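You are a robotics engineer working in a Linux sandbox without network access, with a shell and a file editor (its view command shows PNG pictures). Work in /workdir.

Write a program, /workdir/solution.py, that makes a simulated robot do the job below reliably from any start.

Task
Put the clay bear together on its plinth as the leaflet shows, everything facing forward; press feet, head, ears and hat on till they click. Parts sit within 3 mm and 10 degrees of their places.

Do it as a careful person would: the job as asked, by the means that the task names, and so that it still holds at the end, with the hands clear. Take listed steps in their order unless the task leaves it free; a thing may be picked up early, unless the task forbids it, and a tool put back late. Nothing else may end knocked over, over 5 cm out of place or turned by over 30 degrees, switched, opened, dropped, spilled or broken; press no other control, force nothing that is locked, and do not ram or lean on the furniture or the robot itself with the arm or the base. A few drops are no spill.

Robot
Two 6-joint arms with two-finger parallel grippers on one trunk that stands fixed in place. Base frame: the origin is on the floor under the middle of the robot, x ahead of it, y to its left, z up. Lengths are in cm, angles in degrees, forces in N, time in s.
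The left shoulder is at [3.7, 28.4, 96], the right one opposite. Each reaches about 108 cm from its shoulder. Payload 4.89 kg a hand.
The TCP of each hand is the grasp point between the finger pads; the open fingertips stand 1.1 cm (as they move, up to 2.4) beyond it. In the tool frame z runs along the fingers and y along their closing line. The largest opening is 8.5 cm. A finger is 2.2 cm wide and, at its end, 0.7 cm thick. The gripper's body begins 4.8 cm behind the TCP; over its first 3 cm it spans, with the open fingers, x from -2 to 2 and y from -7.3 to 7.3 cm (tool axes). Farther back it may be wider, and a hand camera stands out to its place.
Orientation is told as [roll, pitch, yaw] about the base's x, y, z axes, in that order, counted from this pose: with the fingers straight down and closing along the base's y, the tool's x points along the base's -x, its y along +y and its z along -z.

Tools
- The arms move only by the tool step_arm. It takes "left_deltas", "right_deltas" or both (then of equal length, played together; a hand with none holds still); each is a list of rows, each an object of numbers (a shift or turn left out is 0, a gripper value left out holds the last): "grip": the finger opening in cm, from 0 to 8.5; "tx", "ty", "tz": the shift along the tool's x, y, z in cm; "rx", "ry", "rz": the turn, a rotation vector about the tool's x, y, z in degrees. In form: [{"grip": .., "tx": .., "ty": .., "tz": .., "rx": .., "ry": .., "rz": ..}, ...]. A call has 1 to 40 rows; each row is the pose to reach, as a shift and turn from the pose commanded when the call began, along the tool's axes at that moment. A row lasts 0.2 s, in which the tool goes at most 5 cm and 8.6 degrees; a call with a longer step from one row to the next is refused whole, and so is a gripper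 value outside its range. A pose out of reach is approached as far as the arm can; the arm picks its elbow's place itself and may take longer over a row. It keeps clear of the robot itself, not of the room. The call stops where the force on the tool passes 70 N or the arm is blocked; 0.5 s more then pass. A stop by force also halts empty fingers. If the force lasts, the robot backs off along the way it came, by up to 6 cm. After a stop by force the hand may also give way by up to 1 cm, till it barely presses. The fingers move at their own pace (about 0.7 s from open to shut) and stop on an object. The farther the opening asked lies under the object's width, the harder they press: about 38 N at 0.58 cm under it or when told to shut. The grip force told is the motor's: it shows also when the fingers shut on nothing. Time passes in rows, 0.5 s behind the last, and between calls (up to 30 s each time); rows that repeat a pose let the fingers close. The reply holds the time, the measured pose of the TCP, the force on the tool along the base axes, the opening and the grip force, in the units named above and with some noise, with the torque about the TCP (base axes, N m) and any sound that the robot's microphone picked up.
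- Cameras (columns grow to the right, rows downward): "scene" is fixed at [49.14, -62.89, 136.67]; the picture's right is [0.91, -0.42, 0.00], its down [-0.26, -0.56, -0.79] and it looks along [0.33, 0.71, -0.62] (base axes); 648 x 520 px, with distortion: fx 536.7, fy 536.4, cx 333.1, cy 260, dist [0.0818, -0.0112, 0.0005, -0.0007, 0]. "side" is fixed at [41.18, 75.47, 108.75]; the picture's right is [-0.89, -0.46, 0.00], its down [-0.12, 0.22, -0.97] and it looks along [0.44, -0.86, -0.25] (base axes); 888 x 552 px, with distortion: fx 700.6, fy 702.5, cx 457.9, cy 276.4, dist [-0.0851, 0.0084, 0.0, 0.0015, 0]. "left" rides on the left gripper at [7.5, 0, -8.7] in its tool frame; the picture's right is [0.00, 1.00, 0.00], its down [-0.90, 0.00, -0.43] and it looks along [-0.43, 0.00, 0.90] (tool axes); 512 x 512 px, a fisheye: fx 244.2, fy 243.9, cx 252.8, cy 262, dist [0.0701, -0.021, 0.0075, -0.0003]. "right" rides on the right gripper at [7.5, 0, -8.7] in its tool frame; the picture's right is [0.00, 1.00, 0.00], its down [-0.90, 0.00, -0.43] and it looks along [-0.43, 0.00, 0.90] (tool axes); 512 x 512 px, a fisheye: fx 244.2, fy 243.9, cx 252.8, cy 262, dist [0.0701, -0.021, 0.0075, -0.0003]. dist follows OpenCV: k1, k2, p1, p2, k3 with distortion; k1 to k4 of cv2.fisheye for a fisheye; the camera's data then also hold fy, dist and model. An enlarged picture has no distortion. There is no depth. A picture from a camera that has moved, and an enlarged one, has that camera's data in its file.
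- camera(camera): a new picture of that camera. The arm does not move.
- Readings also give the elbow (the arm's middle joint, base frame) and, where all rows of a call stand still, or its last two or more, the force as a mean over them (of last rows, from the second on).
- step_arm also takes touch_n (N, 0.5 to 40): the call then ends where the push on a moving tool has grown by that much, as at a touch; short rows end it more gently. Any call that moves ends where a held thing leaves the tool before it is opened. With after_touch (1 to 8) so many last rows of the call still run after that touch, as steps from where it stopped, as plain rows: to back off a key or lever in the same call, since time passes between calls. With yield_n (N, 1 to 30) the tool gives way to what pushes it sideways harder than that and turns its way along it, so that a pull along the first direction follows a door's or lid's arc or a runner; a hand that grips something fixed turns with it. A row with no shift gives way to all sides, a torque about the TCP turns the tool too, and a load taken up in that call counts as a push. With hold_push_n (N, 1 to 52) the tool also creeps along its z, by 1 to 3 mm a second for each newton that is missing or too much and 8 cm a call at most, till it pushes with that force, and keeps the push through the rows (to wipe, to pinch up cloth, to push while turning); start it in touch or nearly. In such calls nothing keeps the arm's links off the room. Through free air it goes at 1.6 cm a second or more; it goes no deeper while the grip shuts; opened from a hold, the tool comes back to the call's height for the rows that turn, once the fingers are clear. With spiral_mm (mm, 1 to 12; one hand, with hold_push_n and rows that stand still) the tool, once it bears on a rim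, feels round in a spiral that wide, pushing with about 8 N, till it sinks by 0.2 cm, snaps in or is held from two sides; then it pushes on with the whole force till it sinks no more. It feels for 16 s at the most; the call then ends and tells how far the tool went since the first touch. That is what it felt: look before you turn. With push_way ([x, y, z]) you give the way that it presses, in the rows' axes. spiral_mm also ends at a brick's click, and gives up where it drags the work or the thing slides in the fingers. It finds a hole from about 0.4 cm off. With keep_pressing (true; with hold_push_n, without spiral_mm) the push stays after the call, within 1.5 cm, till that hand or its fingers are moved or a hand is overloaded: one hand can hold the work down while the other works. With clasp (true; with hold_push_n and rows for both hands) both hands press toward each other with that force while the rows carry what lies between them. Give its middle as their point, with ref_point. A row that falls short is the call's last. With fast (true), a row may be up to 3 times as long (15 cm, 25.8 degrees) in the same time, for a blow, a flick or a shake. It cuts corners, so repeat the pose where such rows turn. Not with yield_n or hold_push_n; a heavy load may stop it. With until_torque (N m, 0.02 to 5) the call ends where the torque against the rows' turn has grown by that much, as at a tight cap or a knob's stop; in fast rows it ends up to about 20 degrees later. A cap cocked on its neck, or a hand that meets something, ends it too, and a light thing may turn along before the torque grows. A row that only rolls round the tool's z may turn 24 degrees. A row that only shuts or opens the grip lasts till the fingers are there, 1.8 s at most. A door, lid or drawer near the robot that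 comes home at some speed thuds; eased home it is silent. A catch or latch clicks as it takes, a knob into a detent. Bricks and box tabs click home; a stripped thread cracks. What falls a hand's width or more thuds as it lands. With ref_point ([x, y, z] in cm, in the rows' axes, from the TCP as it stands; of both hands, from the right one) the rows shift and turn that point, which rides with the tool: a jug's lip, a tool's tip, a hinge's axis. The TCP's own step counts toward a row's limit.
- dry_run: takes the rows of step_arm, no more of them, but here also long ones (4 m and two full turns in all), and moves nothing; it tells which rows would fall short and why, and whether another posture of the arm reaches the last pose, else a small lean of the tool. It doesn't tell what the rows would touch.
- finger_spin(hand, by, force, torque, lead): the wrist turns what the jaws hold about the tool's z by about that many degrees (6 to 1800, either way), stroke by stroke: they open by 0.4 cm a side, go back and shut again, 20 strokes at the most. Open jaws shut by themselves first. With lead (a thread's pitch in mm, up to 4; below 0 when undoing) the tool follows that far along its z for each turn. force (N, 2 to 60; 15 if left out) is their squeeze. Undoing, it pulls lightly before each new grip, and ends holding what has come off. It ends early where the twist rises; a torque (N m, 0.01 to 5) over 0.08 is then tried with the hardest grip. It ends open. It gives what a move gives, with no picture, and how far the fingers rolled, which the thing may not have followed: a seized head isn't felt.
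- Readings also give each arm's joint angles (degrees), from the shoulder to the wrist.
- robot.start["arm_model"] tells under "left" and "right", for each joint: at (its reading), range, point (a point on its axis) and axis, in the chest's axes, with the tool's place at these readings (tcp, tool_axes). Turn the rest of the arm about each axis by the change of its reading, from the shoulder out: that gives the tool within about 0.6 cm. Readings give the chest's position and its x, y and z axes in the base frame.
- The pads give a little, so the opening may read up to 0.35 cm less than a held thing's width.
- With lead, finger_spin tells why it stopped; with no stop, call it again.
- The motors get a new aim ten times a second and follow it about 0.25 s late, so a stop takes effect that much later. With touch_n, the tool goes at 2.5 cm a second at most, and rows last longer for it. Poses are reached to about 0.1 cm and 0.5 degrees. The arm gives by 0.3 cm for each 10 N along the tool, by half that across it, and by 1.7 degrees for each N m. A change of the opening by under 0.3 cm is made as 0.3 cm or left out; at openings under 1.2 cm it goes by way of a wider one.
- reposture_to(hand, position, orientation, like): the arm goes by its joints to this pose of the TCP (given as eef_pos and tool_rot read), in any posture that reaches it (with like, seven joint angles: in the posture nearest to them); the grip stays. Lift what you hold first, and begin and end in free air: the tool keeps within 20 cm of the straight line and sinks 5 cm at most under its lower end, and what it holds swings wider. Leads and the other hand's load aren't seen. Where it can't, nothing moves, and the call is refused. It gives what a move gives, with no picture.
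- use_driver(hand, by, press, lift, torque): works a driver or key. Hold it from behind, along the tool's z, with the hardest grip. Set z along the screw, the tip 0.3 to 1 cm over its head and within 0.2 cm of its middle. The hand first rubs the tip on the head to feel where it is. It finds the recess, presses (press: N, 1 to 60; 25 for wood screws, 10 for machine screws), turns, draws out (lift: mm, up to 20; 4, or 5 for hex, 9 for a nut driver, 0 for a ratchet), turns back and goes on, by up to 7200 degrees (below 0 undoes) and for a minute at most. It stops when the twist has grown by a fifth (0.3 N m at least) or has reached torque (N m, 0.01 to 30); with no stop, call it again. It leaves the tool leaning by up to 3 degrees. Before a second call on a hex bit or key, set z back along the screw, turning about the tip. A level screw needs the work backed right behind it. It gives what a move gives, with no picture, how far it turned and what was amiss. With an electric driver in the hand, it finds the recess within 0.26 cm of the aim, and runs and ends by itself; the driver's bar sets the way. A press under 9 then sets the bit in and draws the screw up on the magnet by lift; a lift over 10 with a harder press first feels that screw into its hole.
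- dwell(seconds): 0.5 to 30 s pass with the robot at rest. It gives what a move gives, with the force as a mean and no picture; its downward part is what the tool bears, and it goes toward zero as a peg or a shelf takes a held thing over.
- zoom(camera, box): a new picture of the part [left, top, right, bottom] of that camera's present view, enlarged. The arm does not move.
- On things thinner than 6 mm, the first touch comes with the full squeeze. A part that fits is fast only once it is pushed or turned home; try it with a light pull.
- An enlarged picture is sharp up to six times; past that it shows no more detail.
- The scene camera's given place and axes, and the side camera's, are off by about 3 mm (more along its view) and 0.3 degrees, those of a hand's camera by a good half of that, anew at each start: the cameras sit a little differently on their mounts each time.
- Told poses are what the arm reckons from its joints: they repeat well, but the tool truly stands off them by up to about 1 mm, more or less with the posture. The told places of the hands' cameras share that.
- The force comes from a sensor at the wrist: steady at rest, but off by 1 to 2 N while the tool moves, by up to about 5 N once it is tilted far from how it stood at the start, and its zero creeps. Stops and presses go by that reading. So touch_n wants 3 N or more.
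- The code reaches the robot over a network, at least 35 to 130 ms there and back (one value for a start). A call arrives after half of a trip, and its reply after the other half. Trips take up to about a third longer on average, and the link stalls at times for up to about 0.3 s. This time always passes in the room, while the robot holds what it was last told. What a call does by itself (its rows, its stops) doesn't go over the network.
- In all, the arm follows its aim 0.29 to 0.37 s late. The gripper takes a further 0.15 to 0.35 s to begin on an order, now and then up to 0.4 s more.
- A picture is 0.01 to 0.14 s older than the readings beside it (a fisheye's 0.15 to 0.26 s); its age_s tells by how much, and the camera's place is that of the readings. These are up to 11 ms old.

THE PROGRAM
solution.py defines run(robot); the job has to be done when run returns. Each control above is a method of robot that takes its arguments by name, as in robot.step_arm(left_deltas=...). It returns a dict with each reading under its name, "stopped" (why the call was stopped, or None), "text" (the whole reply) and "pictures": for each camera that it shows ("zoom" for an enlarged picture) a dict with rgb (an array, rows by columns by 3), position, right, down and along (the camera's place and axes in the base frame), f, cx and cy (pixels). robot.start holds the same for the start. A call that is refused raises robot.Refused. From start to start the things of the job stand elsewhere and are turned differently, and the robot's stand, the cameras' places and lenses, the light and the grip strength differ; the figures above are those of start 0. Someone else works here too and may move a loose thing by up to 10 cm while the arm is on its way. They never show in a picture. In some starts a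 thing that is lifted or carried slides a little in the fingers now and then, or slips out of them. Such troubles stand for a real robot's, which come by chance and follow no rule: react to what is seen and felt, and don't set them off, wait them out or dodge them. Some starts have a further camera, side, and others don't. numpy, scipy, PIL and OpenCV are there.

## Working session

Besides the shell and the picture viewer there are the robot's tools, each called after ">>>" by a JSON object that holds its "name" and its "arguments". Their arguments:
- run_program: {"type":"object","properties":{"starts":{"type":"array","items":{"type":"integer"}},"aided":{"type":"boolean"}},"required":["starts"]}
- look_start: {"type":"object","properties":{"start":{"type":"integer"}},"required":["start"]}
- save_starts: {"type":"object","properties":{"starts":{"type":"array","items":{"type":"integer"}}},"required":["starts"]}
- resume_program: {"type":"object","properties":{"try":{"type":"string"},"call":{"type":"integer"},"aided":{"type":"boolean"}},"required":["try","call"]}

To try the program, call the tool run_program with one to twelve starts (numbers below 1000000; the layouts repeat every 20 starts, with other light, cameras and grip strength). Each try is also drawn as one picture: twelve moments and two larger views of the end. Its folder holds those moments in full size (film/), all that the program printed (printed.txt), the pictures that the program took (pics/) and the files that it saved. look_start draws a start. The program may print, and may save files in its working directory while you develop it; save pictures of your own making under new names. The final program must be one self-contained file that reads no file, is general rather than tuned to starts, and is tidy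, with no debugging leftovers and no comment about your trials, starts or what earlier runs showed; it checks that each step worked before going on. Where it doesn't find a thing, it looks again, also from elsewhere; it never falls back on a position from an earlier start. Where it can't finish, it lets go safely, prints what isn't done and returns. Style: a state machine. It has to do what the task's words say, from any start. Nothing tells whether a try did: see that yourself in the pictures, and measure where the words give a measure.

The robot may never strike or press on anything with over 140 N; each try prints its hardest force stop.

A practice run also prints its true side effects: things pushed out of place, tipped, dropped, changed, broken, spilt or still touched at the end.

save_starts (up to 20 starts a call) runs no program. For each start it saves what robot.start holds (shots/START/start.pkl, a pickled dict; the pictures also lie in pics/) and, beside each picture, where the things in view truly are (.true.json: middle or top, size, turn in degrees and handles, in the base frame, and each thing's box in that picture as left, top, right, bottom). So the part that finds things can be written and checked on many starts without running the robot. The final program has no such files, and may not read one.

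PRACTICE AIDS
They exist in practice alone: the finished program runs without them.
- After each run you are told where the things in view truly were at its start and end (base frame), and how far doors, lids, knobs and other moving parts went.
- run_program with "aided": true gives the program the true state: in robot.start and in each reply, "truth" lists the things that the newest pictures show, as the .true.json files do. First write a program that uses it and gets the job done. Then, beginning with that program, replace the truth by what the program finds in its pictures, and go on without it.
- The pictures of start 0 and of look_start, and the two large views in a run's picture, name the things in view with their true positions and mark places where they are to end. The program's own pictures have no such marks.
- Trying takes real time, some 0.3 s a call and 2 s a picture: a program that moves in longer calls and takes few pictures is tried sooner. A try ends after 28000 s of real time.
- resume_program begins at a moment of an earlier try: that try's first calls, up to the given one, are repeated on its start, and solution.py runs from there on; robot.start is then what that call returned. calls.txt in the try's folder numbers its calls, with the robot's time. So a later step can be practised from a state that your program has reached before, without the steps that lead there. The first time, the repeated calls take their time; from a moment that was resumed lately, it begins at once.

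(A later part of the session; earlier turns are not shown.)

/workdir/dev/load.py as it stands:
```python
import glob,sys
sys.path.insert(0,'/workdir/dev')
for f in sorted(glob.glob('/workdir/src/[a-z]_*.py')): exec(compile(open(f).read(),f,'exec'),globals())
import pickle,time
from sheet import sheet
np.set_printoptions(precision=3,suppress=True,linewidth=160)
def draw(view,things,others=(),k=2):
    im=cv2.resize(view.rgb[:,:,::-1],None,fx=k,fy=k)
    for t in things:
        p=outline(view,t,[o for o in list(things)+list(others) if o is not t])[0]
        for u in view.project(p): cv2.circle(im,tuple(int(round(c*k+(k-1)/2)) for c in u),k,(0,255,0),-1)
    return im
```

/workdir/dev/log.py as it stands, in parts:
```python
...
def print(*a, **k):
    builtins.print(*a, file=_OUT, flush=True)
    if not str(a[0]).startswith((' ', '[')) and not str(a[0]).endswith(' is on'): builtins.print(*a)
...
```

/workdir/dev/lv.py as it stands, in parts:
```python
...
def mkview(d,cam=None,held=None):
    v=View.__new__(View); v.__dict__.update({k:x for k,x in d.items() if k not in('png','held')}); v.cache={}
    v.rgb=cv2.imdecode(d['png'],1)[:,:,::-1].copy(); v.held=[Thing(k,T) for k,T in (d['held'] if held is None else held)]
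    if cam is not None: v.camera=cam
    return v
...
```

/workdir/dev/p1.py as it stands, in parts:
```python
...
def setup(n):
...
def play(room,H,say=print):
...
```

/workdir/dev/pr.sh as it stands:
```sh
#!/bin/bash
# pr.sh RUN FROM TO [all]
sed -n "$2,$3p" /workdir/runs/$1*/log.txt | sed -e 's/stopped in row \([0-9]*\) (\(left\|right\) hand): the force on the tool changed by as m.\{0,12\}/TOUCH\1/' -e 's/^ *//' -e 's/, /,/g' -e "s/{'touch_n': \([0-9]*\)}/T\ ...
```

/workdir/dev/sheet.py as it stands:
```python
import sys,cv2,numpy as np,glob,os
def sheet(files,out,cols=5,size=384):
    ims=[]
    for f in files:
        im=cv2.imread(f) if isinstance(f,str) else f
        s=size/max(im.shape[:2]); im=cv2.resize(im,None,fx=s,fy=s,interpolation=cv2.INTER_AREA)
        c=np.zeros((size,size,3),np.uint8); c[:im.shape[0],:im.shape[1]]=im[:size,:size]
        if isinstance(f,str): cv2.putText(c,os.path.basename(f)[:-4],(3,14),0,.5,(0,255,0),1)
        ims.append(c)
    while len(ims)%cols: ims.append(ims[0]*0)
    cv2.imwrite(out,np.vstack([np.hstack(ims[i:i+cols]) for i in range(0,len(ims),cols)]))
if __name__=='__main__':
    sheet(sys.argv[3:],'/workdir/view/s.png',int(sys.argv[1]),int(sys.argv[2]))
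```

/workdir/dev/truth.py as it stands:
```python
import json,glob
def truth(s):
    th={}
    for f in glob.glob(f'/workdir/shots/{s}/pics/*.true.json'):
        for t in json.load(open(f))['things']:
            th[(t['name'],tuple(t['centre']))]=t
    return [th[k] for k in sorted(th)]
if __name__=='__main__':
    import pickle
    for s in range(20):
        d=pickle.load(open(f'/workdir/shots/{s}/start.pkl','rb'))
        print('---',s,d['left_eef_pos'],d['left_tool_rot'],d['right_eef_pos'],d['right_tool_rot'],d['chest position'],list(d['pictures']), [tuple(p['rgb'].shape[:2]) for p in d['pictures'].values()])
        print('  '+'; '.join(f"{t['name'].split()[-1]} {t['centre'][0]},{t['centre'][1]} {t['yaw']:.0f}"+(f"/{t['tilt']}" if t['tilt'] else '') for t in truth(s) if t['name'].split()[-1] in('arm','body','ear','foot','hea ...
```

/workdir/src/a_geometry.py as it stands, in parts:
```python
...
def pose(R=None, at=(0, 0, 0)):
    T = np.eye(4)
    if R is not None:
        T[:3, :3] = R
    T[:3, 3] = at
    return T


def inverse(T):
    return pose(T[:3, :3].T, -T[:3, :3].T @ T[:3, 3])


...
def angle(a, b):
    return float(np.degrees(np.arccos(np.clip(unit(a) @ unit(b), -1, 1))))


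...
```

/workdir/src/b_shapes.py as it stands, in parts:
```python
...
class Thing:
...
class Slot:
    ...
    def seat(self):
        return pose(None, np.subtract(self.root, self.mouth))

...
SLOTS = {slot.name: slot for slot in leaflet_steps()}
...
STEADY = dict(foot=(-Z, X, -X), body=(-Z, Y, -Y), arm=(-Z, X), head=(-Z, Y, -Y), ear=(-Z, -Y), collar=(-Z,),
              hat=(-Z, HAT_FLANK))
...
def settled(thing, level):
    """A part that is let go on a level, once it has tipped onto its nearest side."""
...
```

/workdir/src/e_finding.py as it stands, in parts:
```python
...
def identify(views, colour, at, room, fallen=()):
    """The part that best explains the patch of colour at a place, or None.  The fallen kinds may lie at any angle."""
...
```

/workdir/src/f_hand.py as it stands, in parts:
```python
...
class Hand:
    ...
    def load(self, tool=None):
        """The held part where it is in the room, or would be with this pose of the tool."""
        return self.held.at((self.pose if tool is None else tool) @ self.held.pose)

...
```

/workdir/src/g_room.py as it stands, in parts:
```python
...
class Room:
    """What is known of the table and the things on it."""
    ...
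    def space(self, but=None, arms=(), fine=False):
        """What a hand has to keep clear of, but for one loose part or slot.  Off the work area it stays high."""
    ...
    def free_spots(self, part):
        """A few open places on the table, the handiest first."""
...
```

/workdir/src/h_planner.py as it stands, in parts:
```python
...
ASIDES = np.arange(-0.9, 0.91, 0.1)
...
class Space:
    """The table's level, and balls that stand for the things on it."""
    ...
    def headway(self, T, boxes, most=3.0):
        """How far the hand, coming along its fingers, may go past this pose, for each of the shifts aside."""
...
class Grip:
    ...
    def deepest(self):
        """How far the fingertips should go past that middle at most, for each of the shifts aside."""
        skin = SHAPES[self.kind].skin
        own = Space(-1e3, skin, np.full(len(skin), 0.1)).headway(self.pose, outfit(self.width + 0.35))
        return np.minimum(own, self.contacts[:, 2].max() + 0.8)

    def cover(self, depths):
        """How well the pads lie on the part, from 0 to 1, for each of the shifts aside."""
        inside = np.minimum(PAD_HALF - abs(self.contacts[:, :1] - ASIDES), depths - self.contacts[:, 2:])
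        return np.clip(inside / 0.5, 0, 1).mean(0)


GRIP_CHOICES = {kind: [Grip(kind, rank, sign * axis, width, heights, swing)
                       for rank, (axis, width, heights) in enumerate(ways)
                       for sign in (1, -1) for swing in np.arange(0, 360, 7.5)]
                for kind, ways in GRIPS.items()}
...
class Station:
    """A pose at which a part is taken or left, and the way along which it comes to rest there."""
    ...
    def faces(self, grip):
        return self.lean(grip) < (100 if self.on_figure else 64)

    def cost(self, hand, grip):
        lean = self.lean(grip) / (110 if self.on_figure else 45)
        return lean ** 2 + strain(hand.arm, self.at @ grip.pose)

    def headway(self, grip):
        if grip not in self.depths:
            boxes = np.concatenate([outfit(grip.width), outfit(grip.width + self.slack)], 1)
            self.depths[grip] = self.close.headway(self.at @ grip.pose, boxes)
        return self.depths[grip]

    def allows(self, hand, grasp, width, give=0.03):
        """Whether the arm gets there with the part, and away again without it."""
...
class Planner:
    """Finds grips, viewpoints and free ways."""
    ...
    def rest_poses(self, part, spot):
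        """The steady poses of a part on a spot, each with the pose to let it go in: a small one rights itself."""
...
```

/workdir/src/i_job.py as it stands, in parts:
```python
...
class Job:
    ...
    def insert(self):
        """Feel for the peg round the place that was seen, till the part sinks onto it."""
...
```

>>> {"name": "run_program", "arguments": {"starts": [32,34,35,36,37,38], "aided": true}}

```text
start 32: the program ran to its end; ended at 769 s after 377 calls; force stops 0; side effects: none; picture: runs/014_start32/film.png
truly, at the start (base frame, cm): bear body middle [74.0, 13.4, 76.3], turned -46.0 degrees; bear arm middle [56.4, 0.6, 75.5], turned 128.0 degrees; bear arm middle [72.1, 4.0, 75.5], turned -160.0 degrees; bow collar middle [72.6, -26.0, 74.0], turned -136.0 degrees; bear foot middle [61.2, 1.5, 74.5], turned -93.0 degrees; bear foot middle [59.5, -10.4, 74.5], turned -19.0 degrees; bear head middle [55.2, -26.0, 76.1], turned -160.0 degrees; bear ear middle [66.6, -43.5, 74.2], turned -117.0 degrees; bear ear middle [54.3, -13.7, 74.2], turned -143.0 degrees; party hat middle [63.8, -19.4, 74.2], turned 148.0 degrees; heart blank middle [59.7, -52.0, 73.9], turned -90.0 degrees; anvil pad middle [71.3, -56.0, 74.1], turned -90.0 degrees; bear blank middle [59.9, -60.0, 73.9], turned -90.0 degrees; round plinth middle [71.8, -9.0, 78.7], turned -90.0 degrees
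truly, at the end (base frame, cm): bear body middle [72.3, -9.0, 78.1], turned -90.0 degrees; bear arm middle [72.3, -12.5, 78.5], turned 90.0 degrees; bear arm middle [72.3, -5.6, 78.5], turned -89.0 degrees; bow collar middle [71.9, -9.0, 81.3], turned -90.0 degrees; bear foot middle [68.0, -11.2, 76.3], turned -90.0 degrees; bear foot middle [68.0, -6.8, 76.3], turned -90.0 degrees; bear head middle [72.3, -9.0, 84.4], turned -90.0 degrees; bear ear middle [72.3, -11.1, 87.4], turned 89.0 degrees; bear ear middle [72.3, -6.9, 87.4], turned -89.0 degrees; party hat middle [72.3, -9.0, 88.2], turned -59.0 degrees; heart blank middle [59.7, -52.0, 73.9], turned -90.0 degrees; bear blank middle [59.9, -60.0, 73.9], turned -90.0 degrees
drops ['arm', 'head', 'hat', 'ear']
dropped arm [70.6, -1.5, 83.3]
align: the arm has slipped
dropped head [59.7, -22.7, 84.8]
align: the head has slipped
dropped ear [66.3, -43.7, 80.1]
set_down: the ear has slipped
dropped hat [66.6, -25.2, 80.4]
set_down: the hat has slipped
The bear is put together.
END troubles 4 mounted 10 real 746

start 34: the program ran to its end; ended at 863 s after 407 calls; force stops 0; side effects: none; picture: runs/014_start34/film.png
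truly, at the start (base frame, cm): bear body middle [80.7, 14.8, 76.3], turned 101.0 degrees; bear arm middle [70.2, 6.2, 75.5], turned -8.0 degrees; bear arm middle [77.9, 23.8, 75.5], turned -57.0 degrees; bow collar middle [70.4, -7.8, 74.0], turned 59.0 degrees; bear foot middle [65.8, 27.9, 74.5], turned 82.0 degrees; bear foot middle [84.8, 23.1, 74.5], turned 102.0 degrees; bear head middle [67.2, -31.8, 76.1], turned 36.0 degrees; bear ear middle [74.3, 6.2, 74.2], turned -4.0 degrees; bear ear middle [93.7, -26.4, 74.2], turned 14.0 degrees; party hat middle [68.0, -17.7, 74.2], turned 143.0 degrees; heart blank middle [69.7, -47.0, 73.9], turned -90.0 degrees; anvil pad middle [81.3, -51.0, 74.1], turned -90.0 degrees; bear blank middle [69.9, -55.0, 73.9], turned -90.0 degrees; round plinth middle [81.8, -4.0, 78.7], turned -90.0 degrees
truly, at the end (base frame, cm): bear body middle [82.3, -4.0, 78.1], turned -90.0 degrees; bear arm middle [82.3, -0.5, 78.5], turned -90.0 degrees; bear arm middle [82.3, -7.4, 78.5], turned 91.0 degrees; bow collar middle [81.9, -4.0, 81.3], turned -90.0 degrees; bear foot middle [78.0, -1.8, 76.3], turned -89.0 degrees; bear foot middle [78.0, -6.2, 76.3], turned -91.0 degrees; bear head middle [82.3, -4.0, 84.4], turned -90.0 degrees; bear ear middle [82.3, -1.8, 87.4], turned -89.0 degrees; bear ear middle [82.3, -6.0, 87.4], turned -91.0 degrees; party hat middle [82.3, -3.9, 88.2], turned -107.0 degrees; heart blank middle [69.7, -47.0, 73.9], turned -90.0 degrees; bear blank middle [69.9, -55.0, 73.9], turned -90.0 degrees
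drops ['ear', 'collar', 'head', 'arm']
dropped arm [79.5, 7.0, 84.2]
align: the arm has slipped
grasp: the fingers did not shut on the arm
dropped collar [73.1, -7.2, 82.1]
align: the collar has slipped
dropped head [73.5, -26.6, 84.7]
align: the head has slipped
dropped ear [95.5, -28.5, 85.0]
set_down: the ear has slipped
The bear is put together.
END troubles 5 mounted 10 real 884

start 35: the program ran to its end; ended at 813 s after 392 calls; force stops 0; side effects: none; picture: runs/014_start35/film.png
truly, at the start (base frame, cm): bear body middle [84.9, 28.1, 76.3], turned 67.0 degrees; bear arm middle [85.7, -4.3, 75.5], turned -136.0 degrees; bear arm middle [65.7, 8.8, 75.5], turned -131.0 degrees; bow collar middle [77.9, -19.0, 74.0], turned 48.0 degrees; bear foot middle [60.2, 7.9, 74.5], turned 56.0 degrees; bear foot middle [72.0, 19.5, 74.5], turned 109.0 degrees; bear head middle [57.7, -7.5, 76.1], turned 132.0 degrees; bear ear middle [60.2, -16.9, 74.2], turned -75.0 degrees; bear ear middle [69.8, -30.4, 74.2], turned 142.0 degrees; party hat middle [66.2, -21.4, 74.2], turned 104.0 degrees; round plinth middle [71.8, -4.0, 78.7], turned -90.0 degrees; heart blank middle [59.7, -47.0, 73.9], turned -90.0 degrees
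truly, at the end (base frame, cm): bear body middle [72.2, -4.0, 78.1], turned -93.0 degrees; bear arm middle [72.0, -7.5, 78.5], turned -93.0 degrees; bear arm middle [72.4, -0.5, 78.5], turned -93.0 degrees; bow collar middle [71.7, -4.0, 81.3], turned -90.0 degrees; bear foot middle [67.9, -1.8, 76.3], turned -91.0 degrees; bear foot middle [67.9, -6.2, 76.3], turned -92.0 degrees; bear head middle [72.2, -4.0, 84.4], turned -90.0 degrees; bear ear middle [72.2, -1.9, 87.4], turned -89.0 degrees; bear ear middle [72.2, -6.1, 87.4], turned -90.0 degrees; party hat middle [72.2, -4.0, 88.2], turned -102.0 degrees; heart blank middle [59.7, -47.0, 73.9], turned -90.0 degrees; bear blank middle [59.9, -55.0, 73.9], turned -90.0 degrees; star blank middle [60.0, -63.0, 73.9], turned -90.0 degrees; anvil pad middle [71.3, -51.0, 74.1], turned -90.0 degrees
drops ['ear', 'head', 'collar', 'foot']
dropped foot [73.7, 13.2, 83.0]
align: the foot has slipped
grasp: the fingers did not shut on the foot
dropped collar [76.3, -9.5, 84.2]
align: the collar has slipped
dropped head [65.2, -8.2, 85.6]
align: the head has slipped
dropped ear [70.2, -30.3, 81.8]
set_down: the ear has slipped
The bear is put together.
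END troubles 5 mounted 10 real 817

start 36: the program ran to its end; ended at 691 s after 326 calls; force stops 0; side effects: none; picture: runs/014_start36/film.png
truly, at the start (base frame, cm): bear body middle [63.7, 17.7, 76.3], turned -174.0 degrees; bear arm middle [70.4, 40.0, 75.5], turned -73.0 degrees; bear arm middle [56.3, 5.1, 75.5], turned 0.0 degrees; bow collar middle [50.1, 4.8, 74.0], turned 174.0 degrees; bear foot middle [66.3, -8.4, 74.5], turned -48.0 degrees; bear foot middle [62.6, 25.5, 74.5], turned -61.0 degrees; bear head middle [67.7, -18.7, 76.1], turned 46.0 degrees; bear ear middle [60.6, -18.6, 74.2], turned 69.0 degrees; bear ear middle [80.1, -3.0, 74.2], turned 110.0 degrees; party hat middle [75.1, -6.2, 74.2], turned 18.0 degrees; round plinth middle [66.8, 6.0, 78.7], turned -90.0 degrees; heart blank middle [54.7, -37.0, 73.9], turned -90.0 degrees; anvil pad middle [66.3, -41.0, 74.1], turned -90.0 degrees; bear blank middle [54.9, -45.0, 73.9], turned -90.0 degrees
truly, at the end (base frame, cm): bear body middle [67.2, 6.0, 78.1], turned -90.0 degrees; bear arm middle [67.2, 2.5, 78.5], turned 89.0 degrees; bear arm middle [53.6, 3.7, 74.2], turned 100.0 degrees; bow collar middle [50.0, 4.8, 74.0], turned 173.0 degrees; bear foot middle [62.9, 3.8, 76.3], turned -90.0 degrees; bear foot middle [62.9, 8.2, 76.3], turned -90.0 degrees; bear head middle [67.7, -18.7, 76.1], turned 46.0 degrees; bear ear middle [60.6, -18.6, 74.2], turned 69.0 degrees; bear ear middle [80.1, -3.0, 74.2], turned 110.0 degrees; party hat middle [75.1, -6.2, 74.2], turned 18.0 degrees; bear blank middle [54.9, -45.0, 73.9], turned -90.0 degrees; heart blank middle [54.7, -37.0, 73.9], turned -90.0 degrees; star blank middle [55.0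, -53.0, 73.9], turned -90.0 degrees; anvil pad middle [66.3, -41.0, 74.1], turned -90.0 degrees
drops ['arm', 'hat', 'body', 'foot']
dropped foot [68.0, -2.2, 83.3]
align: the foot has slipped
grasp: the fingers did not shut on the foot
dropped body [65.1, 16.0, 81.8]
align: the body has slipped
dropped arm [61.5, 4.6, 82.6]
align: the arm has slipped
choose: no way to take the arm
choose: no way to take the arm
choose: no way to take the arm
choose: no way to take the arm
choose: no way to take the arm
choose: no way to take the arm
choose: no way to take the arm
choose: no way to take the arm
choose: no way to take the arm
choose: no way to take the arm
choose: no way to take the arm
choose: no way to take the arm
choose: no way to take the arm
Not done: the right arm is not on; the collar is not on; the head is not on; the left ear is not on; the right ear is not on; the hat is not on
END troubles 17 mounted 4 real 849

start 37: the program ran to its end; ended at 3013 s after 1237 calls; force stops 0; side effects: none; picture: runs/014_start37/film.png
truly, at the start (base frame, cm): bear body middle [84.8, 31.0, 76.3], turned 77.0 degrees; bear arm middle [75.6, 19.3, 75.5], turned -113.0 degrees; bear arm middle [81.8, 10.8, 75.5], turned -137.0 degrees; bow collar middle [88.8, -19.1, 74.0], turned -53.0 degrees; bear foot middle [87.4, 0.9, 74.5], turned -145.0 degrees; bear foot middle [63.7, 16.4, 74.5], turned -62.0 degrees; bear head middle [83.1, 19.1, 76.1], turned 155.0 degrees; bear ear middle [76.0, 13.8, 74.2], turned -39.0 degrees; bear ear middle [60.6, -4.2, 74.2], turned 76.0 degrees; party hat middle [80.2, -11.5, 74.2], turned -148.0 degrees; heart blank middle [64.7, -42.0, 73.9], turned -90.0 degrees; round plinth middle [76.8, 1.0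, 78.7], turned -90.0 degrees
truly, at the end (base frame, cm): bear body middle [77.2, 1.0, 78.1], turned -90.0 degrees; bear arm middle [77.2, 4.5, 78.5], turned 90.0 degrees; bear arm middle [76.4, 9.7, 74.6], turned -64.0 degrees; bow collar middle [88.8, -19.1, 74.0], turned -53.0 degrees; bear foot middle [72.9, -1.2, 76.3], turned -90.0 degrees; bear foot middle [72.9, 3.2, 76.3], turned -90.0 degrees; bear head middle [80.3, 23.0, 76.1], turned -105.0 degrees; bear ear middle [66.5, 18.9, 74.5], turned -120.0 degrees; bear ear middle [60.6, -4.2, 74.2], turned 76.0 degrees; party hat middle [80.2, -11.5, 74.2], turned -148.0 degrees; heart blank middle [64.7, -42.0, 73.9], turned -90.0 degrees; bear blank middle [64.9, -50.0, 73.9], turned -90.0 degrees; star blank middle [65.0, -58.0, 73.9], turned -90.0 degrees
drops ['arm', 'foot', 'hat', 'head']
dropped foot [63.7, 16.5, 81.5]
align: the foot has slipped
dropped arm [81.2, 10.1, 82.7]
align: the arm has slipped
dropped head [80.1, 23.1, 79.2]
set_down: the head has slipped
Not done: the left arm is not on; the collar is not on; the head is not on; the left ear is not on; the right ear is not on; the hat is not on
END troubles 3 mounted 4 real 3727

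start 38: the program ran to its end; ended at 632 s after 392 calls; force stops 0; side effects: figure body on the floor; picture: runs/014_start38/film.png
truly, at the start (base frame, cm): bear body middle [66.8, 2.6, 76.3], turned -23.0 degrees; bear arm middle [92.7, 3.7, 75.5], turned -112.0 degrees; bear arm middle [83.4, 5.2, 75.5], turned -134.0 degrees; bow collar middle [82.8, -24.0, 74.0], turned 125.0 degrees; bear foot middle [74.3, 15.5, 74.5], turned -142.0 degrees; bear foot middle [71.7, 22.7, 74.5], turned 157.0 degrees; bear head middle [87.7, 13.1, 76.1], turned 145.0 degrees; bear ear middle [81.6, -30.5, 74.2], turned -69.0 degrees; bear ear middle [84.0, -36.3, 74.2], turned -126.0 degrees; party hat middle [74.6, -19.2, 74.2], turned 110.0 degrees; heart blank middle [69.7, -47.0, 73.9], turned -90.0 degrees; round plinth middle [81.8, -4.0, 78.7], turned -90.0 degrees; anvil pad middle [81.3, -51.0, 74.1], turned -90.0 degrees; bear blank middle [69.9, -55.0, 73.9], turned -90.0 degrees
truly, at the end (base frame, cm): bear body middle [50.9, -37.0, 2.4], turned -28.0 degrees; bear arm middle [92.7, 3.7, 75.5], turned -112.0 degrees; bear arm middle [83.4, 5.2, 75.5], turned -134.0 degrees; bow collar middle [82.8, -24.0, 74.0], turned 125.0 degrees; bear foot middle [77.9, -1.8, 76.3], turned -91.0 degrees; bear foot middle [77.9, -6.2, 76.3], turned -91.0 degrees; bear head middle [87.7, 13.1, 76.1], turned 145.0 degrees; bear ear middle [81.6, -30.5, 74.2], turned -69.0 degrees; bear ear middle [84.0, -36.3, 74.2], turned -126.0 degrees; party hat middle [74.6, -19.2, 74.2], turned 110.0 degrees; heart blank middle [69.7, -47.0, 73.9], turned -90.0 degrees; bear blank middle [69.9, -55.0, 73.9], turned -90.0 degrees
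drops ['body', 'collar', 'head', 'arm']
dropped body [77.2, -4.6, 86.6]
align: the body has slipped
choose: no body in sight
choose: no body in sight
choose: no body in sight
choose: no body in sight
choose: no body in sight
choose: no body in sight
choose: no body in sight
choose: no body in sight
choose: no body in sight
choose: no body in sight
choose: no body in sight
examine: row 1 steps farther than a row can; nothing moved
choose: no body in sight
choose: no body in sight
choose: no body in sight
choose: no body in sight
Not done: the body is not on; the left arm is not on; the right arm is not on; the collar is not on; the head is not on; the left ear is not on; the right ear is not on; the hat is not on
END troubles 17 mounted 2 real 607
```

```bash
cd /workdir; n=$(grep -n "no way to take" runs/014_start36/log.txt | head -1 | cut -d: -f1); dev/pr.sh 014_start36 $((n-25)) $n | grep -v "^#" ; echo; n=$(grep -n "dropped arm" runs/014_start37/log.txt | head -1 | cut -d: -f1); dev/pr.sh 014_start37 $n $((n+500)) | grep "PLAN\|identify\|: " | head -24; echo; n=$(grep -n "steps farther" runs/014_start38/log.txt | head -1 | cut -d: -f1); dev/pr.sh 014_start38 $((n-8)) $((n+3)) all;  grep -n "did not shut" -B9 runs/014_start3[45]/log.txt | grep -v "\[[a-z]*\] real" | cut -c14-170
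```

```text
l 8 T4 p=[67.18,.75,79.98] F=[.2,-.1,-.5] w=2.24 sq=41.2  
depth 0.51 to_go 1.49 beside 0.06 turned 0.4
l 11 T4 p=[67.19,2.28,79.97] F=[-.4,-1.0,.1] w=2.24 sq=40.2 TOUCH11
l 14 T8 p=[67.19,2.28,85.97] F=[0,0,-.5] w=2.72 sq=.1  
judge left arm [.05,.04,1.21]
the left arm is on
choose: no way to take the arm

align: the arm has slipped
identify red [76.5,9.5,74.5] v[73,74]  -> ('ERR [-.02,-.02,.04] y-64t92','arm',True,[76.4,9.7,74.6],[0,1.0,0],116)
PLAN right arm left from [75.6,19.4,75.4] cost 0.1 w 2.25 lean 0/0 tip [-.4,0,1.3]
PLAN restage ear left from [76.1,13.9,74.2] cost 26.4 w 1.97 lean 0/0 tip [0,-.52,1.0]
PLAN restage head left from [83.2,19.2,76.1] cost 20.1 w 4.6 lean 0/0 tip [0,0,1.4]
searched 2: net [.04,0,-.07] [0,0,0] yaw 155 ERR [.08,-.05,.02] y155t0 best 0.62
set_down: the head has slipped
identify red [81.7,23.0,74.5] v[93,94]  -> ('ERR [.08,.07,.03] y-105t0','head',True,[80.4,23.1,76.1],[0,0,-1.0],-104)
PLAN restage ear left from [66.6,18.8,74.2] cost 23.3 w 1.97 lean 45/21 tip [0,.26,.27]
PLAN restage ear left from [66.5,18.8,74.5] cost 20.2 w 1.34 lean 0/0 tip [0,0,.15]
PLAN restage ear left from [66.5,18.8,74.5] cost 20.0 w 1.34 lean 0/0 tip [0,0,.15]
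PLAN restage ear left from [66.6,18.7,74.5] cost 20.0 w 1.34 lean 0/0 tip [0,0,.15]
PLAN restage ear left from [66.6,18.7,74.5] cost 20.1 w 1.34 lean 0/0 tip [0,0,.15]
PLAN restage ear left from [66.6,18.8,74.5] cost 20.1 w 1.34 lean 0/0 tip [0,0,.15]
PLAN restage ear left from [66.6,18.7,74.5] cost 20.1 w 1.34 lean 0/0 tip [0,0,.15]
PLAN restage ear left from [66.6,18.8,74.5] cost 20.1 w 1.34 lean 0/0 tip [0,0,.15]
PLAN restage ear left from [66.6,18.8,74.5] cost 20.0 w 1.34 lean 0/0 tip [0,0,.15]
PLAN restage ear left from [66.6,18.7,74.5] cost 20.1 w 1.34 lean 0/0 tip [0,0,.15]
PLAN restage ear left from [66.5,18.8,74.5] cost 20.1 w 1.34 lean 0/0 tip [0,0,.15]
PLAN restage ear left from [66.6,18.8,74.5] cost 20.0 w 1.34 lean 0/0 tip [0,0,.15]
PLAN restage ear left from [66.5,18.8,74.5] cost 20.2 w 1.34 lean 0/0 tip [0,0,.15]
PLAN restage ear left from [66.6,18.8,74.5] cost 20.0 w 1.34 lean 0/0 tip [0,0,.15]
PLAN restage ear left from [66.6,18.7,74.5] cost 20.1 w 1.34 lean 0/0 tip [0,0,.15]
PLAN restage ear left from [66.5,18.8,74.5] cost 20.0 w 1.34 lean 0/0 tip [0,0,.15]

#595 find_leaflets leaflet v[183,184] a=.58 d=[-.16,.38,.02] r=[0,0,1.4] yaw -88.6 
identify yellow [75.4,29.7,74.4] v[187]  -> None
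identify yellow [88.9,-9.3,74.4] v[188,189]  -> None
identify yellow [74.6,-20.1,74.4] v[190,191]  -> ('ERR [.03,.03,-.06] y110t102','hat',True,[74.6,-19.2,74.1],[0,1.0,.2],20)
identify red [45.0,-29.7,74.4] v[192]  -> ('ERR [-36.75,.2,-.11] y-69t90','ear',False,[44.9,-30.3,74.1],[0,-1.0,0],61)
[examine]
r 11  p=[43.99,-41.98,108.03] F=[-1.6,0,-.2] w=8.47 sq=.0  
l 40  p=[32.71,-21.11,91.1] F=[.8,1.0,-.5] w=8.47 sq=.1  {'left hand out of reach,approached as far as the arm can': 'row 34 (row 34: the arm would meet the other arm; sh
examine: row 1 steps farther than a row can; nothing moved
[recover]
[survey]
l 24  p=[72.01,24.09,105.9] F=[-.4,-.5,-.2] w=8.47 sq=.0  
t34/log.txt-341-  PLAN left arm right from [78.0, 8.7, 74.2] cost 3.5 w 2.25 lean 15/75 tip [0.25, 0.0, 2.03]
t34/log.txt-343-    l 34 rows  t=306.6 p=[44.07, 42.14, 107.88] F=[-1.2, -0.8, 0.1] w=8.47 sq=0.0  
t34/log.txt-344-    r 40 rows  t=315.4 p=[76.06, 9.87, 82.17] F=[-0.2, 0.5, 1.0] w=3.23 sq=0.1  
t34/log.txt-345-    r 1 rows  t=316.3 p=[76.08, 9.86, 82.05] F=[-0.3, 0.6, 1.4] w=3.23 sq=0.0  
t34/log.txt-346-    #216 approach arm v[75] a=0.70 d=[-0.06, -0.12, -0.0] r=[-0.0, -0.0, -1.1] yaw -119.7 ERR [0.02, -0.06, -0.01] y129t90
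t34/log.txt-348-    r 15 rows {'touch_n': 4} t=320.8 p=[77.34, 8.94, 76.3] F=[-0.6, 0.5, 0.6] w=3.23 sq=0.0  
t34/log.txt-349-    r 1 rows  t=322.3 p=[77.34, 8.94, 76.3] F=[-0.9, 0.4, 0.7] w=0.0 sq=31.5  
t34/log.txt:350:grasp: the fingers did not shut on the arm

t35/log.txt-149-  PLAN restage foot left from [73.4, 13.6, 74.4] cost 2.4 w 3.2 lean 3/38 tip [0.82, 0.0, 0.82]
t35/log.txt-151-    l 23 rows  t=130.2 p=[72.12, 12.08, 82.96] F=[0.2, -0.3, 0.2] w=4.23 sq=0.1  
t35/log.txt-152-    l 8 rows  t=132.5 p=[72.41, 13.8, 82.09] F=[0.0, -0.5, 0.4] w=4.23 sq=0.1  
t35/log.txt-153-    #87 approach foot v[44] a=0.41 d=[0.02, 0.01, 0.0] r=[-0.0, 0.0, -6.8] yaw 154.6 ERR [-0.2, 0.15, -0.1] y157t0
t35/log.txt-155-    l 15 rows {'touch_n': 4} t=136.9 p=[72.75, 13.93, 76.03] F=[0.0, -0.1, 0.5] w=4.23 sq=0.0  
t35/log.txt-156-    l 1 rows  t=139.1 p=[72.75, 13.94, 76.03] F=[0.1, -0.1, 0.7] w=0.0 sq=23.0  
t35/log.txt:157:grasp: the fingers did not shut on the foot
```

```bash
cd /workdir; cat > dev/p4.py <<'EOF'
exec(open('/workdir/dev/p1.py').read().split("if __name__")[0])
def from_log(run,n,mounted,which=-1):
    V,Fs=pickle.load(open(glob.glob(f'/workdir/runs/{run}*')[0]+'/log.pkl','rb'))
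    room,H=setup(n); fs=[f for f in Fs if f['who']=='approach' or f['who']=='identify']
    return V,Fs,room,H
def why(room,H,part):
    P=Planner(room,H); space=room.space(but=part,fine=True); src=Station(part.pose,space)
    for g in GRIP_CHOICES[part.kind]:
        if src.faces(g):
            d0=g.deepest(); d=np.minimum(d0,src.headway(g)); c=g.cover(d); b=c.argmax(); gr=g.pose@pose(None,(ASIDES[b],0,d[b])); T=part.pose@gr
            print(g.width,np.round(T[:3,2],2),'cost',[round(float(src.cost(h,g)),1) for h in H],'cover',round(c[b],2),'alone',round(g.cover(np.minimum(d0,Station(part.pose,Space(73.5,np.zeros((0,3)),np.zeros(0))).headway(g))).max(),2),[src.allows(h,gr,g.width) for h in H])
for run,n,down in (('014_start36',16,X),('014_start37',17,Y)):
    room,H=setup(n)
    for s in list(SLOTS.values())[:4]: room.mounted[s.name]=inverse(room.plinth.pose)@room.seat(s)
    room.loose=[p for p in room.loose if p.kind not in('foot','body','arm')]
    l=[l for l in open(glob.glob(f'/workdir/runs/{run}*')[0]+'/log.txt') if "'arm', True" in l][-1]; print(l)
    V,Fs=pickle.load(open(glob.glob(f'/workdir/runs/{run}*')[0]+'/log.pkl','rb'))
    f=[f for f in Fs if f['who']=='identify' and f['colour']=='red'][-1]
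    exec(open('/workdir/dev/lv.py').read().split("def show_fits")[0].split("\n",2)[2])
    fs=[f for f in Fs if f['who']=='identify' and str(f['views']) in l][-1]
    r2=Room(); r2.level=fs['level']; r2.plinth=Thing(*fs['known'][0]); r2.loose=[Thing(*k) for k in fs['known'][1:] if k[0]!='leaflet']
    part=identify([mkview(V[i]) for i in fs['views']],'red',fs['at'],r2); part=settled(part,73.5); print(part.centre,part.pose[:3,:3])
    room.loose.append(part); why(room,H,part); pickle.dump((n,part.pose),open(f'/tmp/case{n}.pkl','wb'))
EOF
python3 dev/p4.py 2>&1 | cut -c1-150 | awk 'NR%2==1 || !/cost/'; for s in 34 35 36; do n=$(grep -n "did not shut" runs/014_start$s/log.txt | head -1 | cut -d: -f1); dev/pr.sh 014_start$s $((n-30)) $((n+30)) | grep "identify\|approach\|shut"; done
```

```text
    identify red [53.4, 4.0, 74.4] v[185, 186]  -> ('ERR [0.06, 0.02, -0.04] y100t90', 'arm', True, [53.7, 3.7, 74.2], [1.0, -0.0, 0.0], 174)

[53.647  3.723 74.21 ] [[ 0.    -0.848  0.53 ]
 [-0.     0.53   0.848]
 [-1.    -0.     0.   ]]
2.25 [ 0.42  0.67 -0.61] cost [1.6, 1.4] cover 0.0 alone 0.0 [True, True]
2.25 [ 0.32  0.52 -0.79] cost [0.7, 0.7] cover 0.0 alone 0.33 [True, True]
2.25 [ 0.2   0.32 -0.92] cost [0.3, 0.3] cover 0.0 alone 0.47 [True, True]
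2.25 [ 0.07  0.11 -0.99] cost [0.0, 0.0] cover 0.0 alone 0.87 [True, True]
2.25 [-0.07 -0.11 -0.99] cost [0.0, 0.0] cover 0.0 alone 0.87 [True, True]
2.25 [-0.2  -0.32 -0.92] cost [0.2, 0.2] cover 0.0 alone 0.47 [True, True]
2.25 [-0.32 -0.52 -0.79] cost [0.7, 0.7] cover 0.0 alone 0.33 [True, True]
2.25 [-0.42 -0.67 -0.61] cost [1.4, 2.0] cover 0.0 alone 0.33 [True, False]
2.25 [-0.46 -0.73 -0.5 ] cost [2.0, inf] cover 0.0 alone 0.0 [True, False]
2.25 [-0.37 -0.6  -0.71] cost [1.0, 1.7] cover 0.0 alone 0.32 [True, True]
2.25 [-0.26 -0.42 -0.87] cost [0.4, 0.8] cover 0.0 alone 0.38 [True, True]
2.25 [-0.14 -0.22 -0.97] cost [0.1, 0.2] cover 0.0 alone 0.64 [True, True]
2.25 [ 0. -0. -1.] cost [0.0, 0.0] cover 0.0 alone 1.0 [True, True]
2.25 [ 0.14  0.22 -0.97] cost [0.1, 0.1] cover 0.0 alone 0.64 [True, True]
2.25 [ 0.26  0.42 -0.87] cost [0.4, 0.4] cover 0.0 alone 0.38 [True, True]
2.25 [ 0.37  0.6  -0.71] cost [1.0, 1.0] cover 0.0 alone 0.32 [True, True]
2.25 [ 0.46  0.73 -0.5 ] cost [2.4, 1.9] cover 0.0 alone 0.37 [True, False]
    identify red [76.5, 9.5, 74.5] v[73, 74]  -> ('ERR [-0.02, -0.02, 0.04] y-64t92', 'arm', True, [76.4, 9.7, 74.6], [0.0, 1.0, 0.0], 116)

[76.402  9.666 74.65 ] [[-0.443 -0.    -0.896]
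 [ 0.896  0.    -0.443]
 [ 0.    -1.     0.   ]]
1.4 [ 0.78  0.38 -0.5 ] cost [1.8, 1.8] cover 0.0 alone 0.0 [True, True]
1.4 [ 0.63  0.31 -0.71] cost [1.0, 1.0] cover 0.0 alone 0.8 [True, True]
1.4 [ 0.45  0.22 -0.87] cost [0.4, 0.4] cover 0.0 alone 0.9 [True, True]
1.4 [ 0.23  0.11 -0.97] cost [0.1, 0.1] cover 0.0 alone 1.0 [True, True]
1.4 [-0.  0. -1.] cost [0.0, 0.1] cover 0.0 alone 1.0 [True, True]
1.4 [-0.23 -0.11 -0.97] cost [0.1, inf] cover 0.43 alone 1.0 [True, False]
1.4 [-0.45 -0.22 -0.87] cost [0.6, inf] cover 0.24 alone 0.9 [True, False]
1.4 [-0.63 -0.31 -0.71] cost [inf, inf] cover 0.21 alone 0.8 [False, False]
1.4 [-0.78 -0.38 -0.5 ] cost [inf, inf] cover 0.0 alone 0.9 [False, False]
1.4 [-0.71 -0.35 -0.61] cost [inf, inf] cover 0.0 alone 0.0 [False, False]
1.4 [-0.55 -0.27 -0.79] cost [1.2, inf] cover 0.31 alone 0.84 [False, False]
1.4 [-0.34 -0.17 -0.92] cost [0.3, inf] cover 0.31 alone 0.98 [True, False]
1.4 [-0.12 -0.06 -0.99] cost [0.0, inf] cover 0.0 alone 1.0 [True, False]
1.4 [ 0.12  0.06 -0.99] cost [0.0, inf] cover 0.0 alone 1.0 [True, False]
1.4 [ 0.34  0.17 -0.92] cost [0.2, inf] cover 0.0 alone 0.98 [True, False]
1.4 [ 0.55  0.27 -0.79] cost [0.7, inf] cover 0.0 alone 0.84 [True, False]
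1.4 [ 0.71  0.35 -0.61] cost [1.4, inf] cover 0.0 alone 0.84 [True, False]
#216 approach arm v[75] a=.70 d=[-.06,-.12,0] r=[0,0,-1.1] yaw -119.7 ERR [.02,-.06,-.01] y129t90
grasp: the fingers did not shut on the arm
identify red [83.1,5.4,74.5] v[80,81]  -> ('ERR [.1,0,-.01] y154t90','arm',True,[83.6,5.3,74.2],[1.0,0,0],-121)
#230 approach arm v[82] a=.74 d=[-.02,-.07,0] r=[0,0,-1.1] yaw -121.5 ERR [.08,-.07,-.01] y154t90
#87 approach foot v[44] a=.41 d=[.02,.01,0] r=[0,0,-6.8] yaw 154.6 ERR [-.2,.15,-.1] y157t0
grasp: the fingers did not shut on the foot
identify red [77.8,8.1,74.4] v[49,50]  -> ('ERR [-.08,.02,-.07] y162t0','foot',False,[78.1,8.0,74.4],[0,0,-1.0],162)
identify yellow [65.5,-22.0,74.4] v[51]  -> ('ERR [-.11,-.05,-.06] y104t102','hat',True,[66.1,-21.5,74.1],[0,1.0,.2],-38)
identify red [78.1,8.0,74.4] v[49,50,52]  -> ('ERR [-.08,.02,-.07] y162t0','foot',False,[78.1,8.0,74.4],[0,0,-1.0],162)
#103 identify foot v[49,50,52] a=.24 d=[.64,-.28,-.87] r=[1.8,3.7,-9.0] yaw -19.5 ERR [-.2,-.13,-.27] y162t0
#104 identify foot v[49,50,52] a=.32 d=[.51,-.5,-.75] r=[40,-4.5,14.4] yaw -19.5 ERR [-.22,.11,-.04] y162t0
#105 identify foot v[49,50,52] a=.22 d=[.52,-.4,-.73] r=[-13.1,.2,-22.1] yaw -26.6 ERR [.13,.01,-.45] y162t0
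#106 identify foot v[49,50,52] a=.30 d=[.41,-.18,-.76] r=[7.8,20.6,3.6] yaw 163.7 ERR [0,.04,-.72] y162t0
#107 identify foot v[49,50,52] a=.21 d=[.65,-.33,-.88] r=[3.5,-4.1,-10.5] yaw 154.3 ERR [.15,.12,-.66] y162t0
#108 identify foot v[49,50,52] a=.32 d=[.19,-.08,-.24] r=[3.0,10,-2.7] yaw 162.2 ERR [-.07,.04,-.1] y162t0
#109 identify foot v[49,50,52] a=.30 d=[.58,-.23,-.71] r=[-18.3,22.8,2.6] yaw 155.1 ERR [-.3,.07,-.33] y162t0
#110 identify foot v[49,50,52] a=.34 d=[.5,-.23,-.69] r=[-14.3,-11.3,-26.0] yaw -15.9 ERR [-.07,.07,-.67] y162t0
#57 approach foot v[44] a=.45 d=[.03,-.04,0] r=[0,0,.3] yaw -71.1 ERR [.01,-.05,-.06] y-71t0
grasp: the fingers did not shut on the foot
identify red [62.0,-7.6,74.4] v[49,50]  -> ('ERR [-.02,.04,-.06] y-66t0','foot',True,[62.1,-7.8,74.4],[0,0,-1.0],-64)
identify red [79.3,-2.7,74.4] v[51,52]  -> ('ERR [-.01,.02,-.08] y110t90','ear',True,[80.1,-3.0,74.1],[0,-1.0,0],110)
#72 approach foot v[53] a=.61 d=[.08,-.05,0] r=[0,0,-2.4] yaw -66.0 ERR [.06,-.01,-.06] y-66t0
```

```bash
cd /workdir; python3 - <<'EOF'
import sys; sys.path.insert(0,'/workdir/dev'); from ed import F
F('h').rep('''    def rest_poses(self, part, spot):
        """The steady poses of a part on a spot, each with the pose to let it go in: a small one rights itself."""
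        for down, yaw in itertools.product(STEADY[part.kind], range(0, 360, 30)):
''','''    def rest_poses(self, part, spot, downs):
        """The poses of a part on a spot, each with the pose to let it go in: a small one rights itself."""
        for down, yaw in itertools.product(downs, range(0, 360, 30)):
''').rep('''        best, source = None, Station(part.pose, space)
        for spot in self.room.free_spots(part):
            for lying, release in self.rest_poses(part, spot):
''','''        best, source, downs = None, Station(part.pose, space), STEADY[part.kind]
        if all(angle(down, -part.pose[2, :3]) > 8 for down in downs):
            downs += (-part.pose[2, :3],)
        for spot in self.room.free_spots(part):
            for lying, release in self.rest_poses(part, spot, downs):
''').rep('''        poses = [release for spot in self.room.free_spots(load) for _, release in self.rest_poses(load, spot)]
''','''        poses = [release for spot in self.room.free_spots(load)
                 for _, release in self.rest_poses(load, spot, STEADY[load.kind])]
''').rep("apart < 14","apart < 11")
EOF
cat > dev/p5.py <<'EOF'
exec(open('/workdir/dev/p1.py').read().split("if __name__")[0])
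for n in (16,17):
    room,H=setup(n)
    for s in list(SLOTS.values())[:4]: room.mounted[s.name]=inverse(room.plinth.pose)@room.seat(s)
    room.loose=[p for p in room.loose if p.kind not in('foot','body','arm')]+[Thing('arm',pickle.load(open(f'/tmp/case{n}.pkl','rb'))[1])]
    due=room.due; room.due=lambda:[s for s in due() if s.kind=='arm']
    play(room,H)
EOF
python3 dev/p5.py | cut -c1-150; n=$(grep -n "dropped foot" runs/014_start35/log.txt | head -1 | cut -d: -f1); dev/pr.sh 014_start35 $n $((n+110)) | grep "identify\|approach\|shut\|PLAN" | cut -c1-140 | head -60
```

```text
  NO PLAN right arm
  RESTAGE arm  left  c=28.7 w=1.4 lean 15/15 tip [0.   0.53 1.51] cam_z -0.3 q [  57.   81. -143.] [101.  88.  -8.] rows [33, 30, 30]  7.1s 0.1s
  RESTAGE arm  left  c=26.4 w=1.4 lean 0/0 tip [0.  0.8 2.3] cam_z 0.0 q [86. 90. -7.] [101.  90. 135.] rows [6, 26, 26]  6.6s 0.0s
  RESTAGE arm  left  c=3.1 w=1.4 lean 30/60 tip [0.   0.45 1.81] cam_z 0.9 q [119.  66. -51.] [58. 62. 18.] rows [31, 29, 29]  2.3s 0.1s
  right arm    left  c=0.1 w=2.25 lean 0/0 tip [-0.3  0.   1. ] cam_z 0.0 q [100.  90. 135.] [ 63.  90. -72.] rows [29, 39, 9]  0.3s 0.2s
identify red [73.3,13.5,74.4] v[33,34]  -> None
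identify yellow [65.5,-22.0,74.4] v[35]  -> ('ERR [-.08,-.03,-.05] y104t102','hat',True,[66.1,-21.4,74.1],[0,1.0,.2],-38)
identify red [73.3,13.5,74.4] v[33,34,36]  -> ('ERR [0,.08,-.08] y157t0','foot',False,[73.6,13.6,74.4],[0,0,-1.0],156)
#45 identify foot v[33,34,36] a=.31 d=[.38,-.14,-.87] r=[1.3,-21.8,-12.2] yaw -22.2 ERR [-.18,-.13,-.23] y157t0
#46 identify foot v[33,34,36] a=.38 d=[.44,-.08,-.61] r=[-14.3,30.2,-.6] yaw 151.2 ERR [-.27,.14,-.23] y157t0
#47 identify foot v[33,34,36] a=.26 d=[.34,-.11,-.54] r=[.2,-15.8,-.2] yaw 155.2 ERR [.09,-.01,-.5] y157t0
#48 identify foot v[33,34,36] a=.28 d=[.53,-.19,-.88] r=[-.7,2.7,4.0] yaw 158.7 ERR [-.21,-.13,-.23] y157t0
#49 identify foot v[33,34,36] a=.38 d=[.24,-.05,-.51] r=[-7.5,-7.3,-8.1] yaw -21.4 ERR [-.23,.13,-.1] y157t0
#50 identify foot v[33,34,36] a=.23 d=[.41,-.18,-.69] r=[32.4,3.0,5.2] yaw 151.7 ERR [-.29,.18,-.26] y157t0
#51 identify foot v[33,34,36] a=.20 d=[.43,-.08,-.63] r=[16.6,-18.4,22.9] yaw -22.3 ERR [-.06,.05,-.56] y157t0
#52 identify foot v[33,34,36] a=.19 d=[.4,-.21,-.79] r=[-20.1,11.4,-5.6] yaw 152.7 ERR [.15,.08,-.41] y157t0
#53 identify foot v[33,34,36] a=.20 d=[.5,-.19,-.82] r=[-8.7,-10,-2.4] yaw -20.2 ERR [.12,.2,-.48] y157t0
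#54 identify foot v[33,34,36] a=.17 d=[.46,-.05,-.79] r=[18.6,-6.3,15.1] yaw 156.7 ERR [.06,-.05,-.57] y157t0
#55 identify foot v[33,34,36] a=.27 d=[.23,-.12,-.55] r=[7.2,-27.2,20.4] yaw -24.5 ERR [-.01,.09,-.07] y157t0
#56 identify foot v[33,34,36] a=.29 d=[.18,.16,-.22] r=[4.0,9.7,5.0] yaw 155.1 ERR [0,.08,-.08] y157t0
#57 identify foot v[33,34,36] a=.16 d=[.54,.81,-.84] r=[.3,-7.0,8.6] yaw -122.1 ERR [.1,-.18,-.2] y157t0
#58 identify foot v[33,34,36] a=.37 d=[.38,.64,-.68] r=[7.8,1.1,-.8] yaw -26.5 ERR [-.26,.15,-.23] y157t0
#59 identify foot v[33,34,36] a=.24 d=[.38,.58,-.65] r=[13.4,7.2,-4.2] yaw -30.0 ERR [.19,.01,-.43] y157t0
#60 identify foot v[33,34,36] a=.13 d=[.42,.51,-.71] r=[-.8,-31.2,12.2] yaw 162.7 ERR [-.12,.1,-.6] y157t0
#61 identify foot v[33,34,36] a=.27 d=[.36,.6,-.68] r=[-15.8,-11.0,3.9] yaw -29.9 ERR [-.37,-.4,-.18] y157t0
#62 identify foot v[33,34,36] a=.10 d=[.41,.86,-.77] r=[23.3,1.5,14.8] yaw 53.2 ERR [-.28,.27,-.3] y157t0
#63 identify foot v[33,34,36] a=.13 d=[.52,.84,-.77] r=[14.5,-.7,-.6] yaw 85.2 ERR [.16,.03,-.2] y157t0
#64 identify foot v[33,34,36] a=.23 d=[.37,.49,-.52] r=[-8.5,-13.1,2.7] yaw 157.8 ERR [-.04,.05,-.57] y157t0
#65 identify foot v[33,34,36] a=.25 d=[.47,-.1,-.42] r=[-4.4,-7.4,-31.2] yaw 4.3 ERR [-.13,.01,.01] y157t0
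#66 identify foot v[33,34,36] a=.29 d=[.78,-.17,-.57] r=[45.5,27.5,7.0] yaw -27.0 ERR [-.3,.2,-.28] y157t0
#67 identify foot v[33,34,36] a=.28 d=[.89,-.2,-.84] r=[-9.6,10.5,-6.4] yaw 161.7 ERR [.1,.22,-.45] y157t0
#68 identify foot v[33,34,36] a=.20 d=[.65,-.2,-.57] r=[-10.1,4.4,-23.9] yaw 170.5 ERR [-.12,.12,-.51] y157t0
#69 identify foot v[33,34,36] a=.34 d=[.8,-.2,-.51] r=[-5.9,27.6,8.6] yaw 159.4 ERR [-.33,-.12,-.13] y157t0
#70 identify foot v[33,34,36] a=.27 d=[.86,-.19,-.61] r=[20.6,3.0,-4.5] yaw -22.8 ERR [-.25,.36,-.05] y157t0
identify red [73.3,13.5,74.4] v[33,34,36] ['foot'] -> ('ERR [-.23,.14,-.1] y157t0','foot',True,[73.4,13.6,74.4],[.7,0,-.8],161)
PLAN right foot left from [60.1,7.9,74.4] cost 0.3 w 2.6 lean 0/0 tip [0,0,.15]
#72 approach foot v[37] a=.61 d=[.04,-.03,0] r=[0,0,-.8] yaw 55.1 ERR [-.02,-.06,-.07] y56t0
PLAN restage foot left from [73.4,13.6,74.4] cost 2.4 w 3.2 lean 3/38 tip [.82,0,.82]
#87 approach foot v[44] a=.41 d=[.02,.01,0] r=[0,0,-6.8] yaw 154.6 ERR [-.2,.15,-.1] y157t0
grasp: the fingers did not shut on the foot
```

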